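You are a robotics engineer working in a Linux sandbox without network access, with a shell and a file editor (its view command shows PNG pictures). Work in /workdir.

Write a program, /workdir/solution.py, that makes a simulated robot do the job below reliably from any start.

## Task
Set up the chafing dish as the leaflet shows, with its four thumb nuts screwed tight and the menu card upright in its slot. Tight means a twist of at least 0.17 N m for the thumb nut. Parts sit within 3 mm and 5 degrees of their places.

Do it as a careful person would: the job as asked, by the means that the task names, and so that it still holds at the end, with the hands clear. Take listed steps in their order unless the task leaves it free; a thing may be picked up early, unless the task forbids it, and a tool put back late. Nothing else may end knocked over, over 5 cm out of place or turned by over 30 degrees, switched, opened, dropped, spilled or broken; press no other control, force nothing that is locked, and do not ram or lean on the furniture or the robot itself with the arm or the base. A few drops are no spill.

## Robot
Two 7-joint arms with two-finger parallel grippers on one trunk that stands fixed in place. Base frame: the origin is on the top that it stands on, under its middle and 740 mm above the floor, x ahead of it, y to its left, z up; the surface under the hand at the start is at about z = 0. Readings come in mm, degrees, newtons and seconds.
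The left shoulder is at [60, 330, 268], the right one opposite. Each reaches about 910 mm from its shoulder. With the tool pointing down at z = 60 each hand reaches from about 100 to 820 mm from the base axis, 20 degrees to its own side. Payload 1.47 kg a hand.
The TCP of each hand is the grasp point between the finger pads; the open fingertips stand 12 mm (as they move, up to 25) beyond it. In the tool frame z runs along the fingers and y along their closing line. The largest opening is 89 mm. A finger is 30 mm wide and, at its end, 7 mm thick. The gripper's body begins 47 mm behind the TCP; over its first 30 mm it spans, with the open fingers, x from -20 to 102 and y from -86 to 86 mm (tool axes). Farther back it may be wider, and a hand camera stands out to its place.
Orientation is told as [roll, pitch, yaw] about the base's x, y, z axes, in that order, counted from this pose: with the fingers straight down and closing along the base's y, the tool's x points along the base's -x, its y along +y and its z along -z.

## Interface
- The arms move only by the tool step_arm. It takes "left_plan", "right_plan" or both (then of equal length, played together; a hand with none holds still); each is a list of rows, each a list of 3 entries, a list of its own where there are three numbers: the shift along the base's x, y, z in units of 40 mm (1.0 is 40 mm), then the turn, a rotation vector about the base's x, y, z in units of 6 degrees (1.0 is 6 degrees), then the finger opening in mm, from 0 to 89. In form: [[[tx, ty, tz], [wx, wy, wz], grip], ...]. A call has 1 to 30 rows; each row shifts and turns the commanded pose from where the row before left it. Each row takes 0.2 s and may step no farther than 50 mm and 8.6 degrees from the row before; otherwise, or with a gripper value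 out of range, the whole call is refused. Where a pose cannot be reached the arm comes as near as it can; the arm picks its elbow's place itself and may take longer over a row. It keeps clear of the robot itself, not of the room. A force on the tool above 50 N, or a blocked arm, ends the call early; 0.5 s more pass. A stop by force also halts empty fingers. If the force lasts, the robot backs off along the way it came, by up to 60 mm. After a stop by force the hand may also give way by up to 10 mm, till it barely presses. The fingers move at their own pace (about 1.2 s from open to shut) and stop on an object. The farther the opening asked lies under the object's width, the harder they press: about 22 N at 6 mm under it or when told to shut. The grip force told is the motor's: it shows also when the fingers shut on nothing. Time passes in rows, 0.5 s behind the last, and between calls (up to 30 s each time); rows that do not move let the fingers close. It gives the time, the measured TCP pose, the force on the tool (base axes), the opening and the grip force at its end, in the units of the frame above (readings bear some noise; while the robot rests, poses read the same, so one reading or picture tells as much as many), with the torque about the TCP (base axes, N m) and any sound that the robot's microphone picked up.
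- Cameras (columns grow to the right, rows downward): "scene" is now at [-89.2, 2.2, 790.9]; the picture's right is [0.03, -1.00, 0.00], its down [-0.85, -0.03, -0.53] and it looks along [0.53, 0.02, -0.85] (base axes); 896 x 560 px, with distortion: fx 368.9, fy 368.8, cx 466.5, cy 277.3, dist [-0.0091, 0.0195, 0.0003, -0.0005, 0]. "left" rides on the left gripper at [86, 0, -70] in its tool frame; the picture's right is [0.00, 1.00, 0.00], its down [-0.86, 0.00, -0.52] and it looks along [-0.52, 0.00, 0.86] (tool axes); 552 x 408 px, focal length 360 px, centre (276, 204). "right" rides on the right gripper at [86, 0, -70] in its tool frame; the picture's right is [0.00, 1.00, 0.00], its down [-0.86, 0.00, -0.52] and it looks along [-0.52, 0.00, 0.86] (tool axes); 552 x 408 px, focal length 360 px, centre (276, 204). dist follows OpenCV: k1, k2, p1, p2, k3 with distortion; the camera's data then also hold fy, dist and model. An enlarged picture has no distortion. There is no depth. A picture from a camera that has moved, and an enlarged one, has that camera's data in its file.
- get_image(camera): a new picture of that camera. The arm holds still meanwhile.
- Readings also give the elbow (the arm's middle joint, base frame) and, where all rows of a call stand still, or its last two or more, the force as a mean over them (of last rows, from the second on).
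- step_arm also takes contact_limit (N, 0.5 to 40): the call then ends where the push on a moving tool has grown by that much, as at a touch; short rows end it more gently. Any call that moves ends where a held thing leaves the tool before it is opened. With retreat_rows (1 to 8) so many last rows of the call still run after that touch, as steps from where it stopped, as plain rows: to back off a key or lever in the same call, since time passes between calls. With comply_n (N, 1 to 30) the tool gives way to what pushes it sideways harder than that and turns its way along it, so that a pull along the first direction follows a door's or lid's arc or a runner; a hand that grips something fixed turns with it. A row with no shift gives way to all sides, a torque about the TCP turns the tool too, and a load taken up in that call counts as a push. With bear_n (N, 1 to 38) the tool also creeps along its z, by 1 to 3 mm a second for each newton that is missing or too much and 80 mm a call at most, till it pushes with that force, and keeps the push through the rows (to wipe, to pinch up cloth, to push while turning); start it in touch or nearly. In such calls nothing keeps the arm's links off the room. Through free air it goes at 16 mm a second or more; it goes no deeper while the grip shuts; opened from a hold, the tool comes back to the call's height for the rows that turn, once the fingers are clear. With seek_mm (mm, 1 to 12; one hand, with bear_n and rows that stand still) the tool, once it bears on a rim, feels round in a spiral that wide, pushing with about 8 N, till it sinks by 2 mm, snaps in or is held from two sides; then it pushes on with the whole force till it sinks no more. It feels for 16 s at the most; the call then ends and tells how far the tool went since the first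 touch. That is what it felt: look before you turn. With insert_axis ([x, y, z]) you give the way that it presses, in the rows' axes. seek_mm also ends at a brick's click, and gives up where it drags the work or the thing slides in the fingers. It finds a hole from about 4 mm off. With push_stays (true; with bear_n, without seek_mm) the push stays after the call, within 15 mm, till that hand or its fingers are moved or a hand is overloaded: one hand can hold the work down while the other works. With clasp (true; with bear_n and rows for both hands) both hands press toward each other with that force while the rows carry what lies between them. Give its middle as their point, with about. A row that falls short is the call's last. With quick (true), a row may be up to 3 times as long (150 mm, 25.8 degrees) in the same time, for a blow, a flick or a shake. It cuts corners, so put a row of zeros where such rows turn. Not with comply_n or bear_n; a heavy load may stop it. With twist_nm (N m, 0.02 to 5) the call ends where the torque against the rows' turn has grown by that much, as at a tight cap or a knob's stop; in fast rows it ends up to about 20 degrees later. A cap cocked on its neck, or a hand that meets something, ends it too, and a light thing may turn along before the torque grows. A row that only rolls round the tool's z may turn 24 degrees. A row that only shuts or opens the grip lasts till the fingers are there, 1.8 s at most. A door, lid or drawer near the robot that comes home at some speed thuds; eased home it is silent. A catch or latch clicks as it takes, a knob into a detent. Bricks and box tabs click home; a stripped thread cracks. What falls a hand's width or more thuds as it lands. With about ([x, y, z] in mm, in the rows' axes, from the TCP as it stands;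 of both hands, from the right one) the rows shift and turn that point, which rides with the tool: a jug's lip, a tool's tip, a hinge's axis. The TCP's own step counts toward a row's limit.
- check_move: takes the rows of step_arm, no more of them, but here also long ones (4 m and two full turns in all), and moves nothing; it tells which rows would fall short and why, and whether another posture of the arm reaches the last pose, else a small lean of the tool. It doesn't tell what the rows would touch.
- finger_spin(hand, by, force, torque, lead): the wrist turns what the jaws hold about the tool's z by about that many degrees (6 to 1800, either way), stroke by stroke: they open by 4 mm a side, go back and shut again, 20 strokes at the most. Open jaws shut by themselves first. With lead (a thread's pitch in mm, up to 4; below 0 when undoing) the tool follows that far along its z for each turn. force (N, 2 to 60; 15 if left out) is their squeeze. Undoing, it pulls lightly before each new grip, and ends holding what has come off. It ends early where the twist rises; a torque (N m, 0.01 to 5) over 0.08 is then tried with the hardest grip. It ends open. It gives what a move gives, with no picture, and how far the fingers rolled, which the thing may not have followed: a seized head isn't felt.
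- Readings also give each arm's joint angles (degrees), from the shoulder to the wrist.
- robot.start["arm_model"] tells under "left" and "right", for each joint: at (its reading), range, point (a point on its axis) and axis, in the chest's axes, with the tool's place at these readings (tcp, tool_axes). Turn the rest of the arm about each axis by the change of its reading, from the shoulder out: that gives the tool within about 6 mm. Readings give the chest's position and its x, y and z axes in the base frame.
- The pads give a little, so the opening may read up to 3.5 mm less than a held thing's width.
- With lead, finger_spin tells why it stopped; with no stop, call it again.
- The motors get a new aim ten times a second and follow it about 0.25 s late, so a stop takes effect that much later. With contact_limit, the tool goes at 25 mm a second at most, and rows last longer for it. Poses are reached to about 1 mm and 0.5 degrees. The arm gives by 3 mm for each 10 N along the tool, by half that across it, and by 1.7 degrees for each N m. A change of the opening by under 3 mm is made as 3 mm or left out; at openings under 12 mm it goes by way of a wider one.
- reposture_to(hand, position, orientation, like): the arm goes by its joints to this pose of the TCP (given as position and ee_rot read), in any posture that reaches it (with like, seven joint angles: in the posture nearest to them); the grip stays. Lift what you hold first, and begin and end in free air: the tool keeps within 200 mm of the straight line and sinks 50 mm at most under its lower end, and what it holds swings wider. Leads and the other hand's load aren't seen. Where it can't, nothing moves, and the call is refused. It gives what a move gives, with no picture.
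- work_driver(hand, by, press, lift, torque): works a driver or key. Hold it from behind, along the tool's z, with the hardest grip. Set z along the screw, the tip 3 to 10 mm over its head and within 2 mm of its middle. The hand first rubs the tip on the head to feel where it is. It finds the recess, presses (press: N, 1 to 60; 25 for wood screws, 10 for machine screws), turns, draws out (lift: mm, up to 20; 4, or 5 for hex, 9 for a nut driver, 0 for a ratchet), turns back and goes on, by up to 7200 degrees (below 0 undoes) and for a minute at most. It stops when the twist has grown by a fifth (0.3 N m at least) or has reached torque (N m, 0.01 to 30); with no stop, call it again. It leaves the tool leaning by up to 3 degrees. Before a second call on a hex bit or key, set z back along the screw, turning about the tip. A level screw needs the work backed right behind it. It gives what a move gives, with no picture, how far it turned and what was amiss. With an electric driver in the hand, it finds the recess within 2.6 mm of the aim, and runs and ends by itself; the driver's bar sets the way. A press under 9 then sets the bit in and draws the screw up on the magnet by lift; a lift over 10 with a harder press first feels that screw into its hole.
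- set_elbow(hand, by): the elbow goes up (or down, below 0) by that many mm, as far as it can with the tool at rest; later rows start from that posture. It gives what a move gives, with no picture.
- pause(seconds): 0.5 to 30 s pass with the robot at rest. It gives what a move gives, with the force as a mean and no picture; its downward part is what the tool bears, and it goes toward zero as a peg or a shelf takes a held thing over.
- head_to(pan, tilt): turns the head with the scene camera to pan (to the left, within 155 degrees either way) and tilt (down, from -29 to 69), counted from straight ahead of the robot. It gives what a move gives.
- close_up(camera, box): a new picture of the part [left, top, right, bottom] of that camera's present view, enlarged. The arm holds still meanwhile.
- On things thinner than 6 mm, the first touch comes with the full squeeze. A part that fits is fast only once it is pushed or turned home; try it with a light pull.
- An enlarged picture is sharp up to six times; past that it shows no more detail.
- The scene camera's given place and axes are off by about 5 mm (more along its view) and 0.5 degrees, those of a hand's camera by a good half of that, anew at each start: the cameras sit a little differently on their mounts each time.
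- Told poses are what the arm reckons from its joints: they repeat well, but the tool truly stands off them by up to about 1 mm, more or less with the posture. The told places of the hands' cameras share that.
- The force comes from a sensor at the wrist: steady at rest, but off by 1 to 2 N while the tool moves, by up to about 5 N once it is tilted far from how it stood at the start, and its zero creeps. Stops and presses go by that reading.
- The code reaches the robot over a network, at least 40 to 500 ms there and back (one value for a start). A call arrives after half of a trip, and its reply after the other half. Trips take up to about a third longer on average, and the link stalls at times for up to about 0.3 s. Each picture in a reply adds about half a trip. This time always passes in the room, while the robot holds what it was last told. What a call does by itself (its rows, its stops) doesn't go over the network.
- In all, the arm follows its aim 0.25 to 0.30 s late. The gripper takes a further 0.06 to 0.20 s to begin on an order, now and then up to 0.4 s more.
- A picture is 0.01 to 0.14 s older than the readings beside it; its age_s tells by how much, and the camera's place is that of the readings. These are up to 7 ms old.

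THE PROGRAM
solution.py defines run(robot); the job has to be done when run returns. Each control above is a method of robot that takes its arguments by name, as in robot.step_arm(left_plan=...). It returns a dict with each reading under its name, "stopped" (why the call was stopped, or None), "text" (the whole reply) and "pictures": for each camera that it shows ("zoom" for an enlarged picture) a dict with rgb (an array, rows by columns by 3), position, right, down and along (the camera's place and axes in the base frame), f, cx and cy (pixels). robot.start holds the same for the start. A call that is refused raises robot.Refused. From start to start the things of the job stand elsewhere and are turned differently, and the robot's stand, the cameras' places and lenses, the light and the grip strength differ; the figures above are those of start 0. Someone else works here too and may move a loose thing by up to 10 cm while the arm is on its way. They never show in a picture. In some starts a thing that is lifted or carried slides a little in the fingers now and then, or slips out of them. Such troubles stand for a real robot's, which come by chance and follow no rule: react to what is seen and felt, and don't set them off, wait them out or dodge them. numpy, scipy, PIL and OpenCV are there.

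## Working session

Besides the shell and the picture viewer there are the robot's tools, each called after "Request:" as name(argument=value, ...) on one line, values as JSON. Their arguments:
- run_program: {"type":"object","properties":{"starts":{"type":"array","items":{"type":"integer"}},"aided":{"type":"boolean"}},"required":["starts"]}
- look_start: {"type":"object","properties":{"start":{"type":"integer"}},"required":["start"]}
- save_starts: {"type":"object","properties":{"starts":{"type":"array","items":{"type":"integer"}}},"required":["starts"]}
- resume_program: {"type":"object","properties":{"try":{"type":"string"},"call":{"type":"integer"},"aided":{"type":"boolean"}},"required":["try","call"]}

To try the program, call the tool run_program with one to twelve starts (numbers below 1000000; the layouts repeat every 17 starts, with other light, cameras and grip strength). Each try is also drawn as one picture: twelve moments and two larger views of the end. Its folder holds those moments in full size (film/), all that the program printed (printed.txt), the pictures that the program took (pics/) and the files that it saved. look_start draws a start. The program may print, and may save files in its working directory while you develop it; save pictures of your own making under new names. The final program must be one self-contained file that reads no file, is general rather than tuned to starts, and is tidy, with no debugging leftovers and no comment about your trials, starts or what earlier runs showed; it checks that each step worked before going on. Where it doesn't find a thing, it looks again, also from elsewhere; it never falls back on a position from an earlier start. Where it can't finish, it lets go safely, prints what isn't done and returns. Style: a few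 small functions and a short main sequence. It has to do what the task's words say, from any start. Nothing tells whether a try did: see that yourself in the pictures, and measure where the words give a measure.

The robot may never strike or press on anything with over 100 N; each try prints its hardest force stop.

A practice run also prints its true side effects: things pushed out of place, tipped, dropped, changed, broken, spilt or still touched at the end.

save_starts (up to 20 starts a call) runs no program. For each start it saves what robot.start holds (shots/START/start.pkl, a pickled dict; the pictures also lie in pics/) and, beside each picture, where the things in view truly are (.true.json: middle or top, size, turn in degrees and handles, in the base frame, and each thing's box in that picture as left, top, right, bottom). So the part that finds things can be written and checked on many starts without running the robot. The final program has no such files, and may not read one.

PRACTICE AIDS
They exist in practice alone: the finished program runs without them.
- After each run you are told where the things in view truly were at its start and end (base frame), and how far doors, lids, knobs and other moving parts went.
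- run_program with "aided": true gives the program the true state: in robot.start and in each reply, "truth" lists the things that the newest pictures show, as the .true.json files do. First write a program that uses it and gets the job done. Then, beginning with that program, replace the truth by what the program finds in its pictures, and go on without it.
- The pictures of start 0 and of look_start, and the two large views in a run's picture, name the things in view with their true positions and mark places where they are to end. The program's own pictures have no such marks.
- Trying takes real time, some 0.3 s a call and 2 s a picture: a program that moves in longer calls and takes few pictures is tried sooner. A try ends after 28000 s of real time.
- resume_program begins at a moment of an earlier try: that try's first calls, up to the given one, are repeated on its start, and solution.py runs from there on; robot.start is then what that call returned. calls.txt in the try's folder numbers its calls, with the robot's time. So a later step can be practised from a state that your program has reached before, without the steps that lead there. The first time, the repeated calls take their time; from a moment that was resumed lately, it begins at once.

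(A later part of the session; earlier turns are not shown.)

```bash
cd /workdir && cat src/f_finding*
```

```text
# ---------------------------------------------------------------- finding things

WORK_AREA = (30, 1050, -600, 680)
SURE = {CAN: 0.5, NUT: 0.35, RACK: 0.5, LEG: 0.45, CARD: 0.45, EASEL: 0.72, TIPPED_EASEL: 0.87}


def missing(part):
    """Notes that the part has to be looked for, and gives the trouble to raise."""
    part.lost = True
    return Trouble(f"the {part.kind.name} is not where it should be")


def is_sure(kind, found, share=1.0):
    return found.quality > max(0.35, share * SURE.get(kind, 0.6)) and found.count >= 12


def around(point, reach):
    return point[0] - reach, point[0] + reach, point[1] - reach, point[1] + reach


def within(area, point):
    return area[0] < point[0] < area[1] and area[2] < point[1] < area[3]


def area_corners(area, z=0):
    return np.array(list(product(area[:2], area[2:], [z])), float)


def covers(part, point):
    corners, local = apply(inv(part.pose), part.corners), apply(inv(part.pose), point)
    return ((corners.min(0) < local) & (local < corners.max(0)))[:2].all()


def levelled(T, z=0):
    return pose(*T[:2, 3], z, heading(T[:3, 0]))


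def move_all(parts, move):
    for part in parts:
        part.pose = move @ part.pose


def detect(cell, group, picture, area, count=1, but=()):
    """Poses on the table, clear of known things, at which the picture shows such a group of parts; the surest first."""
    kind, solids, found = group[0].kind, cell.solids(but), []
    known = [part for part in cell.parts if part not in but]
    printed = [part.corners for part in known if part.kind in EASELS]
    fits = [(fit([part.moved(T) for part in group], [picture], ROUGH, solids=solids, reach=10), T)
            for T in search(group, picture, area, 6 * count + 10, printed)]
    for result, T in sorted(fits, key=lambda pair: -pair[0].quality):
        new = group[0].moved(levelled(result.move @ T))
        shown = is_sure(kind, result) and result.count > kind.size / 6 and picture.tint(new) > kind.tint
        if shown and not any(covers(part, new.pose[:3, 3]) or covers(new, part.pose[:3, 3]) for part in known + found):
            found.append(new)
    return [part.pose for part in found]


def refit(cell, parts, pictures, spread=ON_TABLE, axes=None, reach=6):
    """Fits the parts as one body, and takes their new poses if the pictures bear them out."""
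    solids = cell.solids(but=parts)
    best = fit(parts, pictures, spread, axes, solids, 2.5)
    best = best_fit(best, parts, [EYE], 0.75, pictures, spread, axes, solids, reach)
    ring = [pose(*point) for point in circle(reach / 2.5, 0)[::6] if reach > 6]
    best = best_fit(best, parts, ring, 0.75, pictures, spread, axes, solids, 4)
    if not is_sure(parts[0].kind, best, 0.75):
        return None
    move_all(parts, best.move)
    return best


def lacking(cell, kinds=KIT):
    """Those of the kinds of which not all parts are known."""
    return [kind for kind in kinds if len(cell.of(kind)) < KIT.get(kind, 0)]


def survey(cell, picture, look, area):
    """Adds the parts of the kit that are not yet known; a nut only once a closer look bears it out."""
    for kind in lacking(cell):
        contents = IN_RACK * (kind is RACK)
        for T in detect(cell, [Part(kind, EYE)] + contents, picture, area, KIT[kind]):
            new = Part(kind, T)
            if kind in lacking(cell) and (kind is not NUT or refit(cell, [new], [look(new.corners)], reach=4)):
                cell.parts += [new] + [Part(part.kind, T @ part.pose, new) for part in contents]


def overview(cell):
    cell.park()
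    return cell.look(area_corners((120, 950, -520, 560)))


def complete(cell, kinds):
    """Sees that all parts of these kinds are known, looking from the head and then, if need be, from the hands."""
    if lacking(cell, kinds):
        survey(cell, overview(cell), cell.look, WORK_AREA)
    for arm in cell.arms:
        for y, x in product((100, 300, 500), (300, 500, 700)):
            point = np.array([x, -arm.side * y, 0])
            if lacking(cell, kinds) and (joints := arm.viewpoint(point, 450)) is not None:
                arm.travel(joints)
                survey(cell, arm.look(), arm.look, around(point, 200))
        arm.park()
    for kind in lacking(cell, kinds):
        raise Trouble(f"a {kind.name} can't be found")


def hand_views(cell, point, span, zoom=None):
    """Pictures of the point from up to three sides, by the cameras of the free hands."""
    pictures, sides = [], [0, 120, 240]
    free = [arm for arm in cell.arms if not arm.load]
    for far, arm in product((span, span + 100), sorted(free, key=lambda arm: norm(arm.tool[:2, 3] - point[:2]))):
        for first in sides * (len(pictures) < 2):
            joints = arm.viewpoint(point, far, range(first, first + 90, 30))
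            if joints is not None:
                arm.travel(joints)
                pictures.append(arm.look(zoom))
        arm.park()
    return pictures


def overlook(arm, part, facing=(0, 0, 0)):
    """A picture of the whole part from above, if possible facing this way, or else from where the hand is."""
    joints = arm.viewpoint(part.middle, 190 + part.kind.size / 2, facing=facing)
    if joints is not None:
        arm.travel(joints)
    return arm.look()


def relocate(cell, root, pictures):
    """Looks for a part, and all that is on it, that may have been moved along the table; tells whether it was found."""
    group = cell.group(root)
    upright = [part.moved(inv(root.pose)) for part in group]
    looks = FRAME if any(part.kind is FRAME for part in group) else root.kind
    for picture in pictures:
        for T in detect(cell, upright, picture, around(root.pose[:3, 3], 130), but=group):
            move_all(group, nearest_like(looks, T, root.pose) @ inv(root.pose))
            root.lost = False
            return True
    return False


def could_lie(cell, part, known):
    """Whether the part would rest on something at its pose, and not be inside one of the known things."""
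    room = Room(FURNITURE[:1] + cell.solids(but=[known] + cell.of(EASEL) + cell.of(TIPPED_EASEL)))
    return (room.clearance(np.array([frame[:3, 3] for frame, _ in part.solids] + [part.middle])) > 0
            and room.clearance(points_in(part.solids)) < 8
            and all(norm(other.middle - part.middle) > 10 for other in cell.of(part.kind) if other is not known))


def likeliest(cell, part, starts, pictures):
    """The merit and the pose of the best of the fits that begin at these poses; None if none is good."""
    kind, solids, found = part.kind, cell.solids(but=[part]), []
    for start in [Part(kind, T) for T in starts]:
        result = fit([start], pictures, ANY_WAY, pose(*start.middle), solids, 3 + kind.span / 40)
        seen = start.moved(result.move)
        if is_sure(kind, result, 0.95) and could_lie(cell, seen, part) and any(p.tint(seen) > kind.tint for p in pictures):
            marks = np.mean([grain(picture, seen, solids) for picture in pictures]) if kind is NUT else 0
            found.append((result.quality + 0.035 * marks + 0.08 * (lean(seen.pose) < 6), seen.pose))
    return max(found, key=itemgetter(0), default=None)


def make_out(cell, part, point):
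    """How surely and just how a part that the head sees near the point lies there; None if it is not there."""
    kind, solids = part.kind, cell.solids(but=[part])
    head = cell.look(point + oblong(1, 1, 0) * (1.6 * kind.span + 60))
    views = hand_views(cell, point, 210 + 0.6 * kind.span, point + circle(kind.span + 70, 0))
    best = likeliest(cell, part, search_anyhow(kind, [head] + views, point), views) if views else None
    if best and kind.topples > 90:
        best = likeliest(cell, part, [best[1] @ twin for twin in [EYE] + kind.twins] + tumbled(kind, best[1]), views)
    if best and kind is CAN and sum(lettering(picture, Part(CAN, best[1]), solids) for picture in [head] + views) < 0:
        return best[0], best[1] @ CAN_UPENDED
    return best


def perches(cell, part, picture, pixel):
    """Where a part that shows at the pixel may lie: at the lowest point in view, or high up on something."""
    solids, line = cell.solids(but=[part]), picture.sightline(pixel, np.arange(10, 180, 5))
    room, line = Room(solids), line[~blocked(line, picture.pose[:3, 3], picture.fingers + solids)]
    high = [point for point in line[12:] if part.kind.size < 100 and room.clearance(point[None] - [0, 0, 20]) < 12]
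    return [point for point in list(line[:1]) + high[-1:] if within(WORK_AREA, point)]


def changed_places(cell, part, picture):
    """The points, nearest to the part's last place first, at which the head sees something new of about its size."""
    changed = differences(cell.before, picture) & (picture.channels[YELLOW] > part.kind.tint)
    count, labels = cv2.connectedComponents(cv2.morphologyEx(changed.astype("u1"), cv2.MORPH_CLOSE, np.ones((13, 13))))
    points = []
    for pixels in [np.argwhere(labels == label)[:, ::-1] for label in range(1, count)]:
        extent = np.ptp(pixels, axis=0) / (part.kind.span * picture.scale(part.middle))
        if len(pixels) > 30 and norm(extent) > 0.25:
            for piece in np.array_split(pixels[pixels[:, extent.argmax()].argsort()], min(3, int(norm(extent) + 0.8))):
                points += perches(cell, part, picture, (piece.min(0) + piece.max(0)) / 2)
    return sorted(points, key=lambda point: norm(point[:2] - part.middle[:2]))


def at_rest(kind, T):
    """A seen pose made exact: level if it stands on the table, with its x down if it is slim and has toppled."""
    if lean(T) < 4 and abs(T[2, 3]) < 4:
        return levelled(T)
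    if lean(T) > 30 and kind.topples > 90:
        toppled = pose(*T[:3, 3], heading(T[:3, 2]), lean(T))
        return nearest_like(kind, T, toppled) if kind.period and lean(T) < 70 else toppled
    return T


def find(cell, part, picture):
    """Finds a part that has fallen or been moved, with the help of the head's picture; tells whether it was found."""
    kind, tried, found = part.kind, [], []
    if kind.holds:
        flat = [] if kind in (LEG, CARD) else detect(cell, [Part(kind, EYE)], picture, WORK_AREA, but=[part])
        points = [Part(kind, T).middle for T in flat[:1]] + changed_places(cell, part, picture)[:5]
        for point in points + [part.middle] if part.lost and not part.base else [part.middle] + points:
            if all(norm(point - other) > kind.span / 5 for other in tried) and all(merit < 0.65 for merit, _ in found):
                tried.append(point)
                found += filter(None, [make_out(cell, part, point)])
    if found:
        carried = [other for other in cell.parts if other is part or other.base is part]
        move_all(carried, at_rest(kind, max(found, key=itemgetter(0))[1]) @ inv(part.pose))
        part.base, part.lost = None, False
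        return True
    point = np.r_[part.pose[:2, 3], 0]
    return kind.size > 100 and not part.base and (
        relocate(cell, part, [cell.look(area_corners(around(point, 130 + kind.size / 3)))])
        or relocate(cell, part, hand_views(cell, point, 380)))


def looks_moved(cell, part, picture, changed):
    """Whether the picture has changed where the part was in plain view, and a closer look doesn't show it there."""
    pixels = picture.edges([part], cell.solids(but=[part]))[1]
    plain = len(pixels) > (0.7 * len(picture.edges([part])[1]) if part.base else 12)
    pixels = pixels[picture.inside(pixels)].astype(int)
    if not plain or len(pixels) < 12 or changed[pixels[:, 1], pixels[:, 0]].mean() < 0.25:
        return False
    if part.base:
        return not is_sure(part.kind, fit([part], [cell.look(part.corners)], NEAR, solids=cell.solids(but=[part])), 0.75)
    return not refit(cell, cell.group(part), [cell.look(part.corners)], reach=12)


def review(cell):
    """Sees from the head whether things still are where they were, and finds those that aren't."""
    picture, mishap = overview(cell), any(part.lost for part in cell.parts)
    changed = differences(cell.before, picture)
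    for part in sorted(cell.parts, key=lambda part: (bool(part.kind.holds), not part.lost, bool(part.base), -part.kind.size)):
        if part.lost or (mishap or part.root is not cell.tray) and looks_moved(cell, part, picture, changed):
            if not find(cell, part, picture) and part.lost:
                if part.kind is not NUT:
                    raise Trouble(f"the {part.kind.name} can't be found")
                cell.parts.remove(part)
    cell.before = picture


def calibrate(arm):
    """Finds how the hand's camera truly sits, from views of the tray from all sides; tells whether that went well."""
    cell, tray, pictures = arm.cell, arm.cell.tray, []
    cell.park(but=arm)
    for first, x, span in ((0, 0, 330), (90, 90, 200), (180, 0, 330), (270, -90, 200)):
        joints = arm.viewpoint(apply(tray.pose, [x, -11, 12]), span, range(first, first + 90, 30))
        if joints is not None:
            arm.travel(joints)
            pictures.append(arm.look())
            if not refit(cell, [tray], pictures[-1:], ROUGH, reach=15):
                return False
            tray.pose = levelled(tray.pose)
    found = fit([tray], pictures, [5, 5, 0.1, 0.02, 0.02, 2], None, cell.solids([tray]), 8, [3, 3, 3, 0.4, 0.4, 0.4])
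    if found.quality > 0.65:
        arm.mount, tray.pose = found.mount, levelled(found.move @ tray.pose)
    return arm.mount is not EYE


def calibrate_head(cell):
    """Finds how the head's camera truly sits, from the tray as the hands have seen it; tells whether that went well."""
    picture, tray = overview(cell), cell.tray
    for T in detect(cell, [Part(TRAY, EYE)], picture, around(tray.middle, 80), but=cell.parts)[:1]:
        seen, true = apply(inv(picture.pose), [T[:3, 3], tray.pose[:3, 3]])
        picture.pose = picture.pose @ from_twist(np.r_[0, 0, 0, np.degrees(np.cross(seen, true) / (seen @ true))])
        found = fit([tray], [picture], FIXED, reach=6, mount_spread=[5, 5, 7, 0.5, 0.5, 0.5])
        if found.quality > 0.6:
            cell.mount, cell.before = found.mount, picture
    return cell.mount is not EYE


def note_easel(cell, picture):
    """Notes the leaflet's easel, if it is on the table, as a thing to keep clear of."""
    cell.parts += [Part(kind, T) for kind in EASELS for T in detect(cell, [Part(kind, EYE)], picture, WORK_AREA)][:1]


def get_ready(cell):
    """Finds all the parts and calibrates the cameras on the tray."""
    for arm in cell.arms:
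        arm.slide(shifted(arm.tool, z=430 - arm.tool[2, 3]), pace=35)
    cell.call("head_to", pan=0, tilt=52)
    cell.head = cell.call("get_image", camera="scene")["pictures"]["scene"]
    note_easel(cell, overview(cell))
    complete(cell, [TRAY])
    for _ in range(4):
        if all(arm.mount is not EYE or calibrate(arm) for arm in cell.arms) and calibrate_head(cell):
            break
        find(cell, cell.tray, overview(cell))
    else:
        raise Trouble("the cameras can't be calibrated on the burner tray")
    cell.parts = cell.of(TRAY)
    note_easel(cell, cell.before)
    complete(cell, [kind for kind in KIT if kind is not NUT])
    cell.spots = [part.moved(EYE) for part in cell.parts if part.kind.holds and not part.base]
```

```bash
cd /workdir && cat src/g_handling*
```

```text
# ---------------------------------------------------------------- taking and setting down

RISE = 100
UNWOUND = -35                                       # from this angle, the right wrist can turn on by half a turn
PRESS = {"insert_axis": [0, 0, -1]}
ASIDE = ((0, 0), (0, 0), (1.2, 0.5), (-1.2, -0.5), (-0.5, 1.2), (0.5, -1.2))


@dataclass
class Seat:
    """Where a part belongs on its base, and how deep it goes in."""
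    kind: Kind
    base: Part
    local: np.ndarray
    depth: float
    slack: float                                    # a touch higher than this over the seat is on its rim

    @property
    def pose(self):
        return self.base.pose @ self.local

    @property
    def rise(self):
        return self.depth + headroom(self.kind)


@dataclass
class Plan:
    cost: float
    arm: Arm
    part: Part
    hold: Hold
    joints: np.ndarray


def headroom(kind):
    """How high over a surface a part is brought before it is lowered."""
    return max(60, kind.droop + 25)


def blindness(T):
    """A cost for tool poses in which the hand's camera looks too far off the plumb line to see what is under it."""
    return max(0, 130 - lean(T @ CAMERA)) * 0.6


def effort(arm, part, goal, start, end):
    """A cost for turning the joints and the part on its way to `goal`; a nut needs room for the wrist to turn on."""
    cramped = max(0, arm.side * end[6] - UNWOUND) * (part.kind is NUT)
    return abs(end - start).max() / 40 + norm(turn_between(part.pose, goal)) * part.kind.size / 1000 + cramped / 4


def plan_move(cell, parts, goal, rise, holds=None, turning=True):
    """The easiest way to take one of these parts that also serves to set it down at `goal`; None if there is none."""
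    kind, best, known = parts[0].kind, None, {}
    rooms = {(arm, held): arm.room(but=parts * held) for arm in cell.arms for held in (False, True)}

    def access(arm, T, gap, height, held):
        key = arm, gap, (T.round(2) + 0.0).tobytes()
        if key not in known:
            known[key] = arm.access(T, gap, height, rooms[arm, held])
        return known[key]

    for hold, arm, part in product(sorted(holds or kind.holds, key=attrgetter("cost")), cell.arms, parts):
        if best and hold.cost >= best.cost:
            break
        take = access(arm, part.pose @ hold.grasp, hold.width + hold.berth, RISE, False)
        for end in [goal @ pose(yaw=yaw) for yaw in turns_of(kind) if take and (turning or not yaw)]:
            put = access(arm, end @ hold.grasp, hold.width + 9, rise, True)
            if put:
                cost = hold.cost + take.cost + put.cost + effort(arm, part, end, take.joints, put.joints)
                cost += sum(blindness(T @ hold.grasp) for T in (part.pose, end))
                if not best or cost < best.cost:
                    best = Plan(cost, arm, part, hold, take.joints)
    return best


def glide(arm, T, **options):
    stopped = arm.slide(T, **options)
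    if stopped:
        raise Trouble(f"the {arm.name} hand was stopped: {stopped}")


def settle(arm, goal, size, slack, limit=8):
    """Takes what the fingers hold to about `slack` from pose `goal`; small steps are halved, as they overshoot."""
    glide(arm, goal @ inv(arm.carried), contact_limit=limit)
    for enough in np.linspace(slack, max(slack, 0.9), 10):
        held = arm.tool @ arm.carried
        miss, turn, middle = (goal - held)[:2, 3], turn_between(held, goal), pose(*held[:3, 3])
        turn *= abs(turn) > 110 * enough / max(size, 80)
        if norm(miss) < enough and not turn.any():
            break
        glide(arm, middle @ from_twist(0.55 * np.r_[miss, 0, turn]) @ inv(middle) @ arm.tool)


def finger_axes(arm):
    """Upright axes at the pads, with y along the closing line."""
    line = arm.tool[:3, 1]
    ahead = np.cross(line, [0, 0, 1]) / norm(line[:2])
    return from_axes(ahead, line, np.cross(ahead, line), apply(arm.tool, [0, 0, 12]))


def aligned(cell, picture):
    """The picture, with its camera's place corrected so that it shows the stand where that is known to be."""
    stand = cell.group(cell.tray)
    fit(stand, [picture], FIXED, None, cell.solids(but=stand), 3, [3, 3, 4, 0.2, 0.2, 0.2])
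    return picture


def head_views(cell, part):
    """The head's picture of a part at the stand; none of a nut, which it shows too coarsely."""
    return [] if part.kind is NUT else [aligned(cell, cell.look(part.corners))]


def check_load(arm, more=()):
    """Sees whether the part still lies in the fingers as it did, and if not, how it lies now."""
    cell, part, axes = arm.cell, arm.load, finger_axes(arm)
    pictures = [arm.look(part.corners)] + head_views(cell, part) + [aligned(cell, picture) for picture in more]
    solids, small = cell.solids(but=[part]), part.kind.size < 100
    best = fit([part], pictures, np.full(6, 0.1), solids=solids, reach=2)
    best.quality += 0.1 * small
    slips = (product((0, 10, 20, 30, 40), [0], (0, -12, 12)) if small
             else product([0], (0, -6, 6, -12, 12, -18, 18, -24, 24), (0, -7, 7, -16, 16)))
    slips = [axes @ pose(0, 0, -sunk, 0, pitch, roll) @ inv(axes) for sunk, roll, pitch in slips]
    for starts, enough in ((slips[:1], 1), (slips[1:], 0.72)):
        best = best_fit(best, [part], starts, enough, pictures, [1.5, 0.3, 5, 3, 6, 2], axes, solids, 8)
    if not is_sure(part.kind, best, 0.9):
        raise Trouble(f"it can't be seen how the {part.kind.name} lies in the fingers")
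    part.pose = best.move @ part.pose
    arm.carried = inv(arm.tool) @ part.pose


def is_gone(cell, parts):
    """Whether the head has a view of where these parts should be, and doesn't see them there."""
    seen = fit(parts, [cell.look(parts[0].corners)], NEAR, None, cell.solids(but=parts), 3)
    return seen.count > 40 and not is_sure(parts[0].kind, seen, 0.75)


def follow(cell, part, picture, reach):
    """Refits the part, and moves what is on it along; tells whether the picture shows it."""
    found = refit(cell, [part], [picture], reach=reach)
    if found:
        move_all([other for other in cell.parts if other.base is part], found.move)
    return found is not None


def approach(plan):
    """Brings the open fingers down round the part, following it by eye; for the card, which may lean, its rack."""
    cell, arm, part, hold, large = plan.arm.cell, plan.arm, plan.part, plan.hold, plan.part.kind.size > 200
    guide = part.base if part.kind is CARD and part.base else part
    tips = apply(part.pose @ hold.grasp, oblong(30, 0, fingertip(hold.width)))
    height = min(part.corners[:, 2].max() - tips[:, 2].min() + 10, RISE - 20)
    if large and not follow(cell, part, overlook(arm, part), 12):
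        raise missing(part)
    arm.travel(plan.joints)
    arm.stay(gap=max(hold.width + 30, 70))
    for reach in (3, 3, 3) if large else (12, 5, 5, 5):
        if not follow(cell, guide, arm.look(guide.corners), reach) and (not large or is_gone(cell, [part])):
            break
        target = backed(part.pose @ hold.grasp, height)
        if distance(arm.tool, target) < 3:
            return glide(arm, part.pose @ hold.grasp, contact_limit=6)
        glide(arm, target, gap=hold.width + hold.berth, contact_limit=10 if lean(part.pose) > 1 else None)
    raise missing(guide)


def lift(arm):
    """Lifts the load straight up till it is free of what is round it."""
    (middle, half), room = arm.load.kind.box, arm.room()
    if arm.load.kind is LEG and 5 < lean(arm.load.pose) < 40:
        glide(arm, shifted(arm.tool, *20 * arm.load.pose[:3, 2]), pace=8, contact_limit=15)
    points = points_in([(arm.load.pose @ pose(*middle), half)])
    height = next((z for z in range(35, 150, 15) if room.clearance(points + [0, 0, z]) > 12), 150)
    glide(arm, shifted(arm.tool, z=height + arm.load.kind.droop), pace=12, contact_limit=30)


def is_upended(cell, nut, picture, quality):
    """Whether a nut that fits a close picture this well lies the other way up than was thought."""
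    return quality < max(0.65, fit([Part(NUT, nut.pose @ NUT.twins[0])], [picture], solids=cell.solids([nut])).quality)


def grip(plan):
    """Shuts the fingers on the part, which they centre between them."""
    arm, part = plan.arm, plan.part
    arm.stay(gap=0)
    arm.width, arm.carried = plan.hold.width, inv(arm.tool) @ part.pose
    arm.carried[1, 3] -= (arm.carried @ plan.hold.grasp)[1, 3]
    part.pose = arm.tool @ arm.carried


def pick(plan):
    cell, arm, part = plan.arm.cell, plan.arm, plan.part
    plan.hold.cost += 12
    approach(plan)
    if part.kind is PAN:                            # its handle is low: the pads need all of it
        arm.stay(gap=10)
        arm.slide(arm.tool @ pose(z=5), pace=1.5, contact_limit=3)
    grip(plan)
    picture, spread = arm.look(part.corners), [2, 2, 0.01, 0.5, 0.05, 2] if lean(part.pose) < 1 else [2, 2, 1, 3, 1, 3]
    seen = refit(cell, [part], [picture], spread, finger_axes(arm), 4)
    doubtful = part.kind is NUT and lean(part.pose) < 3 and (not seen or is_upended(cell, part, picture, seen.quality))
    if doubtful or abs(arm.read("finger_gap") - arm.width) > 2.5:
        raise missing(part)
    plan.hold.cost -= 12
    arm.load, arm.carried, part.base = part, inv(arm.tool) @ part.pose, None
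    lift(arm)


def on_edge(arm, T):
    """A posture that holds the load over pose T nearly on its edge, where it has less leverage; None if there is none."""
    room, grip = arm.room(), pose(*(T @ inv(arm.carried))[:3, 3])
    axis = np.cross(T[:3, 3] - grip[:3, 3], [0, 0, 1])
    inward = -arm.side * np.sign(axis @ grip[:3, 3])
    for angle in (65, 50, 35):
        turn = grip @ from_twist(np.r_[0, 0, 0, angle * axis / norm(axis)]) @ inv(grip)
        way = arm.access(shifted(turn @ T @ inv(arm.carried), z=60), arm.width, 0, room)
        if way:
            return np.clip(way.joints + np.r_[np.zeros(6), 55 * inward], *LIMITS)
    return None


def way_over(arm, goal, rise):
    """The handiest of the load's like turns for coming down to `goal`, and the posture for it; None if there is none."""
    room, ways = arm.room(), []
    for turn in turns_of(arm.load.kind):
        end = goal @ pose(yaw=turn)
        way = arm.access(end @ inv(arm.carried), arm.width + 5, rise, room, -1.2)
        if way:
            ways.append((way.cost + effort(arm, arm.load, end, arm.joints, way.joints), turn, way.joints))
    return min(ways, key=itemgetter(0))[1:] if ways else None


def carry(arm, goal, rise):
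    """Takes the load to `rise` over `goal`, the long frame on its edge; tells by which turn it will sit there."""
    way = way_over(arm, goal, rise)
    if not way:
        raise Trouble(f"the {arm.load.kind.name} can't be set down as it is held")
    turn, joints = way
    if arm.load.kind is FRAME and norm((arm.load.pose - goal)[:2, 3]) > 100:
        for via in [on_edge(arm, levelled(T, goal[2, 3] + rise)) for T in (arm.load.pose, goal @ pose(yaw=turn))]:
            if via is not None and arm.route(via) is not None:
                arm.travel(via)
    arm.travel(joints)
    return turn


def sight(arm, picture, level):
    """Corrects the place of the stand by how the picture shows its parts up to about this level."""
    cell, stand = arm.cell, arm.cell.group(arm.cell.tray)
    low = [part for part in stand if part.pose[2, 3] < level + 50]
    if arm.load:
        picture.fingers += [(frame, half + 2) for frame, half in arm.load.solids]
    found = refit(cell, low, [picture], STILL, reach=2.5) or refit(cell, low, [picture], NEAR)
    if found:
        move_all([part for part in stand if part not in low], found.move)
    elif is_gone(cell, stand):
        raise missing(cell.tray)
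    cell.tray.lost = False


def hover(arm, seat, aside):
    """Brings the load, by eye, to just over its seat; the other hand looks at the frame's far end."""
    turn = carry(arm, seat.pose, seat.rise)
    for height, slack in ((18, 2), (5, 0.4)):
        if seat.kind.droop and arm.read("finger_gap") > arm.width + 3.5:
            set_down(arm, [])
            raise Trouble(f"the {seat.kind.name} has prised the fingers apart and needs a new grip")
        far_end = 2 * arm.load.middle - finger_axes(arm)[:3, 3]
        more = hand_views(arm.cell, far_end, 240) if seat.kind is FRAME and slack < 1 else ()
        sight(arm, arm.look(), seat.pose[2, 3])
        check_load(arm, more)
        settle(arm, shifted(seat.pose @ pose(yaw=turn), *aside, seat.depth + height), seat.kind.size, slack)


def lower(arm, level, limit=6):
    """Lowers the load till it touches; tells how far over `level` it then is."""
    arm.slide(shifted(arm.tool, z=level - 6 - arm.load.pose[2, 3]), pace=3, contact_limit=limit)
    return arm.load.pose[2, 3] - level


def insert(arm, seat):
    """Lowers the load into its seat, feeling for the way in if it lands on the rim."""
    level = seat.pose[2, 3]
    if lower(arm, level) > seat.slack and lower(arm, level) > seat.slack:
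        arm.stay(10, bear_n=8, seek_mm=3, **PRESS)
        arm.slide(shifted(arm.tool, z=3))
        if lower(arm, level) > seat.slack:
            raise Trouble(f"the {seat.kind.name} doesn't go in")


def withdraw(arm):
    """Opens the fingers and draws them back."""
    arm.load = None
    arm.stay(gap=max(arm.opening, arm.read("finger_gap") + 9))
    glide(arm, backed(arm.tool, 25), pace=8)
    glide(arm, shifted(arm.tool, z=RISE - 25), gap=max(arm.opening, 50))


def still_holds(arm):
    """After a mishap: lets the fingers shut, and tells whether the load is still between them."""
    part, arm.load = arm.load, None
    arm.stay(6)
    if arm.read("finger_gap") > 2:
        arm.load, arm.width = part, min(arm.width, float(arm.read("finger_gap")))
    else:
        part.pose, part.lost = levelled(part.pose), True
    return arm.load is not None


def deliver(arm, seat, enter=insert):
    """Brings the load into its seat, trying afresh if it slides or lands on the rim."""
    cell = arm.cell
    for aside in ASIDE:
        if not way_over(arm, seat.pose, seat.rise):
            break
        try:
            hover(arm, seat, aside)
            return enter(arm, seat)
        except Trouble as trouble:
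            if not (arm.load and still_holds(arm)):
                raise
            print(f"Trying again: {trouble}")
        glide(arm, shifted(arm.tool, z=max(10, seat.pose[2, 3] + seat.rise - arm.load.pose[2, 3])), pace=8)
        if cell.tray.lost:
            relocate(cell, cell.tray, [arm.look(), cell.look(area_corners(around(cell.tray.middle, 240)))])
    raise Trouble(f"the {seat.kind.name} can't be brought into its seat")


def free_spots(cell, part, turn=EYE):
    """Poses, nearest first, at which the part has room on the table where something as large has stood."""
    room = Room(FURNITURE[1:] + cell.solids(but=[part]))
    turned = Part(part.kind, turn @ pose(*-part.kind.box[0]))
    for spot in sorted(cell.spots, key=lambda spot: norm(spot.middle - part.middle)):
        placed = turned.moved(shifted(spot.pose, z=-turned.corners[:, 2].min()))
        if spot.kind.size > 0.9 * part.kind.size and room.clearance(points_in(placed.solids)) > 10:
            yield placed.pose


def set_down(arm, goals):
    """Puts the load on the table at the first of the poses that the arm can reach, or else on what is under it."""
    part, goal = arm.load, next((T for T in goals if way_over(arm, T, headroom(arm.load.kind))), None)
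    if goal is not None:
        carry(arm, goal, headroom(part.kind))
    lower(arm, -30)
    withdraw(arm)
    part.lost = True


def clear_hands(cell):
    """Frees the hands of what they hold and takes them away from things."""
    for arm in cell.arms:
        if arm.load and still_holds(arm):
            set_down(arm, free_spots(cell, arm.load))
        if arm.room().clearance(*placed_balls(arm.side, arm.joints, hand_balls(arm.opening))) < 20:
            withdraw(arm)
        arm.park()


def bother(cell, part, seat):
    """The cost of the easiest way to bring the part to its seat."""
    plan = plan_move(cell, [part], seat.pose, seat.rise)
    return plan.cost if plan else 999


def plan_drag(cell, part, goal):
    """The easiest way to slide the part to `goal`; a small one is raked by the tips of the shut fingers."""
    ahead = (goal - part.pose)[:2, 3]
    top = pose(*part.middle[:2] - 4 * ahead / (norm(ahead) + 1), part.corners[:, 2].max())
    holds = part.kind.drags or varied(all_round(2, 0, 30), inv(part.pose) @ top, berth=0)
    return plan_move(cell, [part], goal, RISE, holds, False)


def drag(plan, goal):
    """Slides a part, without lifting it, by as much as it lies off `goal`."""
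    arm, part, move = plan.arm, plan.part, goal @ inv(plan.part.pose)
    approach(plan)
    part.lost = True
    goal = move @ part.pose
    grip(plan)
    if arm.width:
        with suppress(Trouble):
            settle(arm, goal, part.kind.size, 0.6, 25)
        part.pose = levelled(arm.tool @ arm.carried, goal[2, 3])
    else:
        arm.stay(5, bear_n=3, **PRESS)
        arm.slide(move @ arm.tool, pace=3, bear_n=3, **PRESS)
        part.pose = goal
    withdraw(arm)


def on_table(cell, part):
    """Whether the part is about within the ground between the robot and where things first stood."""
    things = cell.spots + [cell.tray] + cell.of(EASEL)
    ground = np.vstack([thing.corners for thing in things] + [oblong(200, 800, 0, 100)])
    ground = cv2.convexHull(ground[:, :2].astype("f"))
    return all(cv2.pointPolygonTest(ground, corner, True) > -48 for corner in part.corners[:, :2].tolist())


def ease(cell, part, shifts, cost):
    """Slides a part by that one of the shifts which lessens cost() most; tells whether any was worth it."""
    start, others, ways = part.pose, cell.solids(but=[part]), []
    worth = cost() - 12
    for x, y in shifts if worth > 25 else ():
        moved = [part.moved(pose(k * x, k * y, 4.5)) for k in (0.5, 1)]
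        if all(gap_between(one.solids, others) > 4 and on_table(cell, one) for one in moved):
            part.pose = goal = shifted(start, x, y)
            price, part.pose = cost() + np.hypot(x, y) / 20, start
            if price < worth and (plan := plan_drag(cell, part, goal)):
                ways.append((price + plan.cost / 2, plan, goal))
    if ways:
        _, plan, goal = min(ways, key=itemgetter(0))
        drag(plan, goal)
        part.lost = not (plan.hold.width and refit(cell, [part], [overlook(plan.arm, part)], reach=12))
    return bool(ways)


def relay(cell, part, seat):
    """Takes a part that lies awkwardly to a pose on the table that is better for it; tells whether there was one."""
    rooms = [(arm, arm.room()) for arm in cell.arms]
    holds = [hold for hold in part.kind.holds
             if any(arm.access(part.pose @ hold.grasp, hold.width + hold.berth, RISE, room) for arm, room in rooms)]
    turns = [EYE] + [pose(yaw=yaw, pitch=90) for yaw in range(0, 360, 45) if part.kind.topples > 90]
    for goal in [T for turn in turns for T in list(free_spots(cell, part, turn))[:3]] if holds else ():
        plan = plan_move(cell, [part], goal, headroom(part.kind), holds)
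        if plan and plan_move(cell, [Part(part.kind, goal)], seat.pose, seat.rise):
            pick(plan)
            set_down(plan.arm, [goal])
            return True
    return False
```

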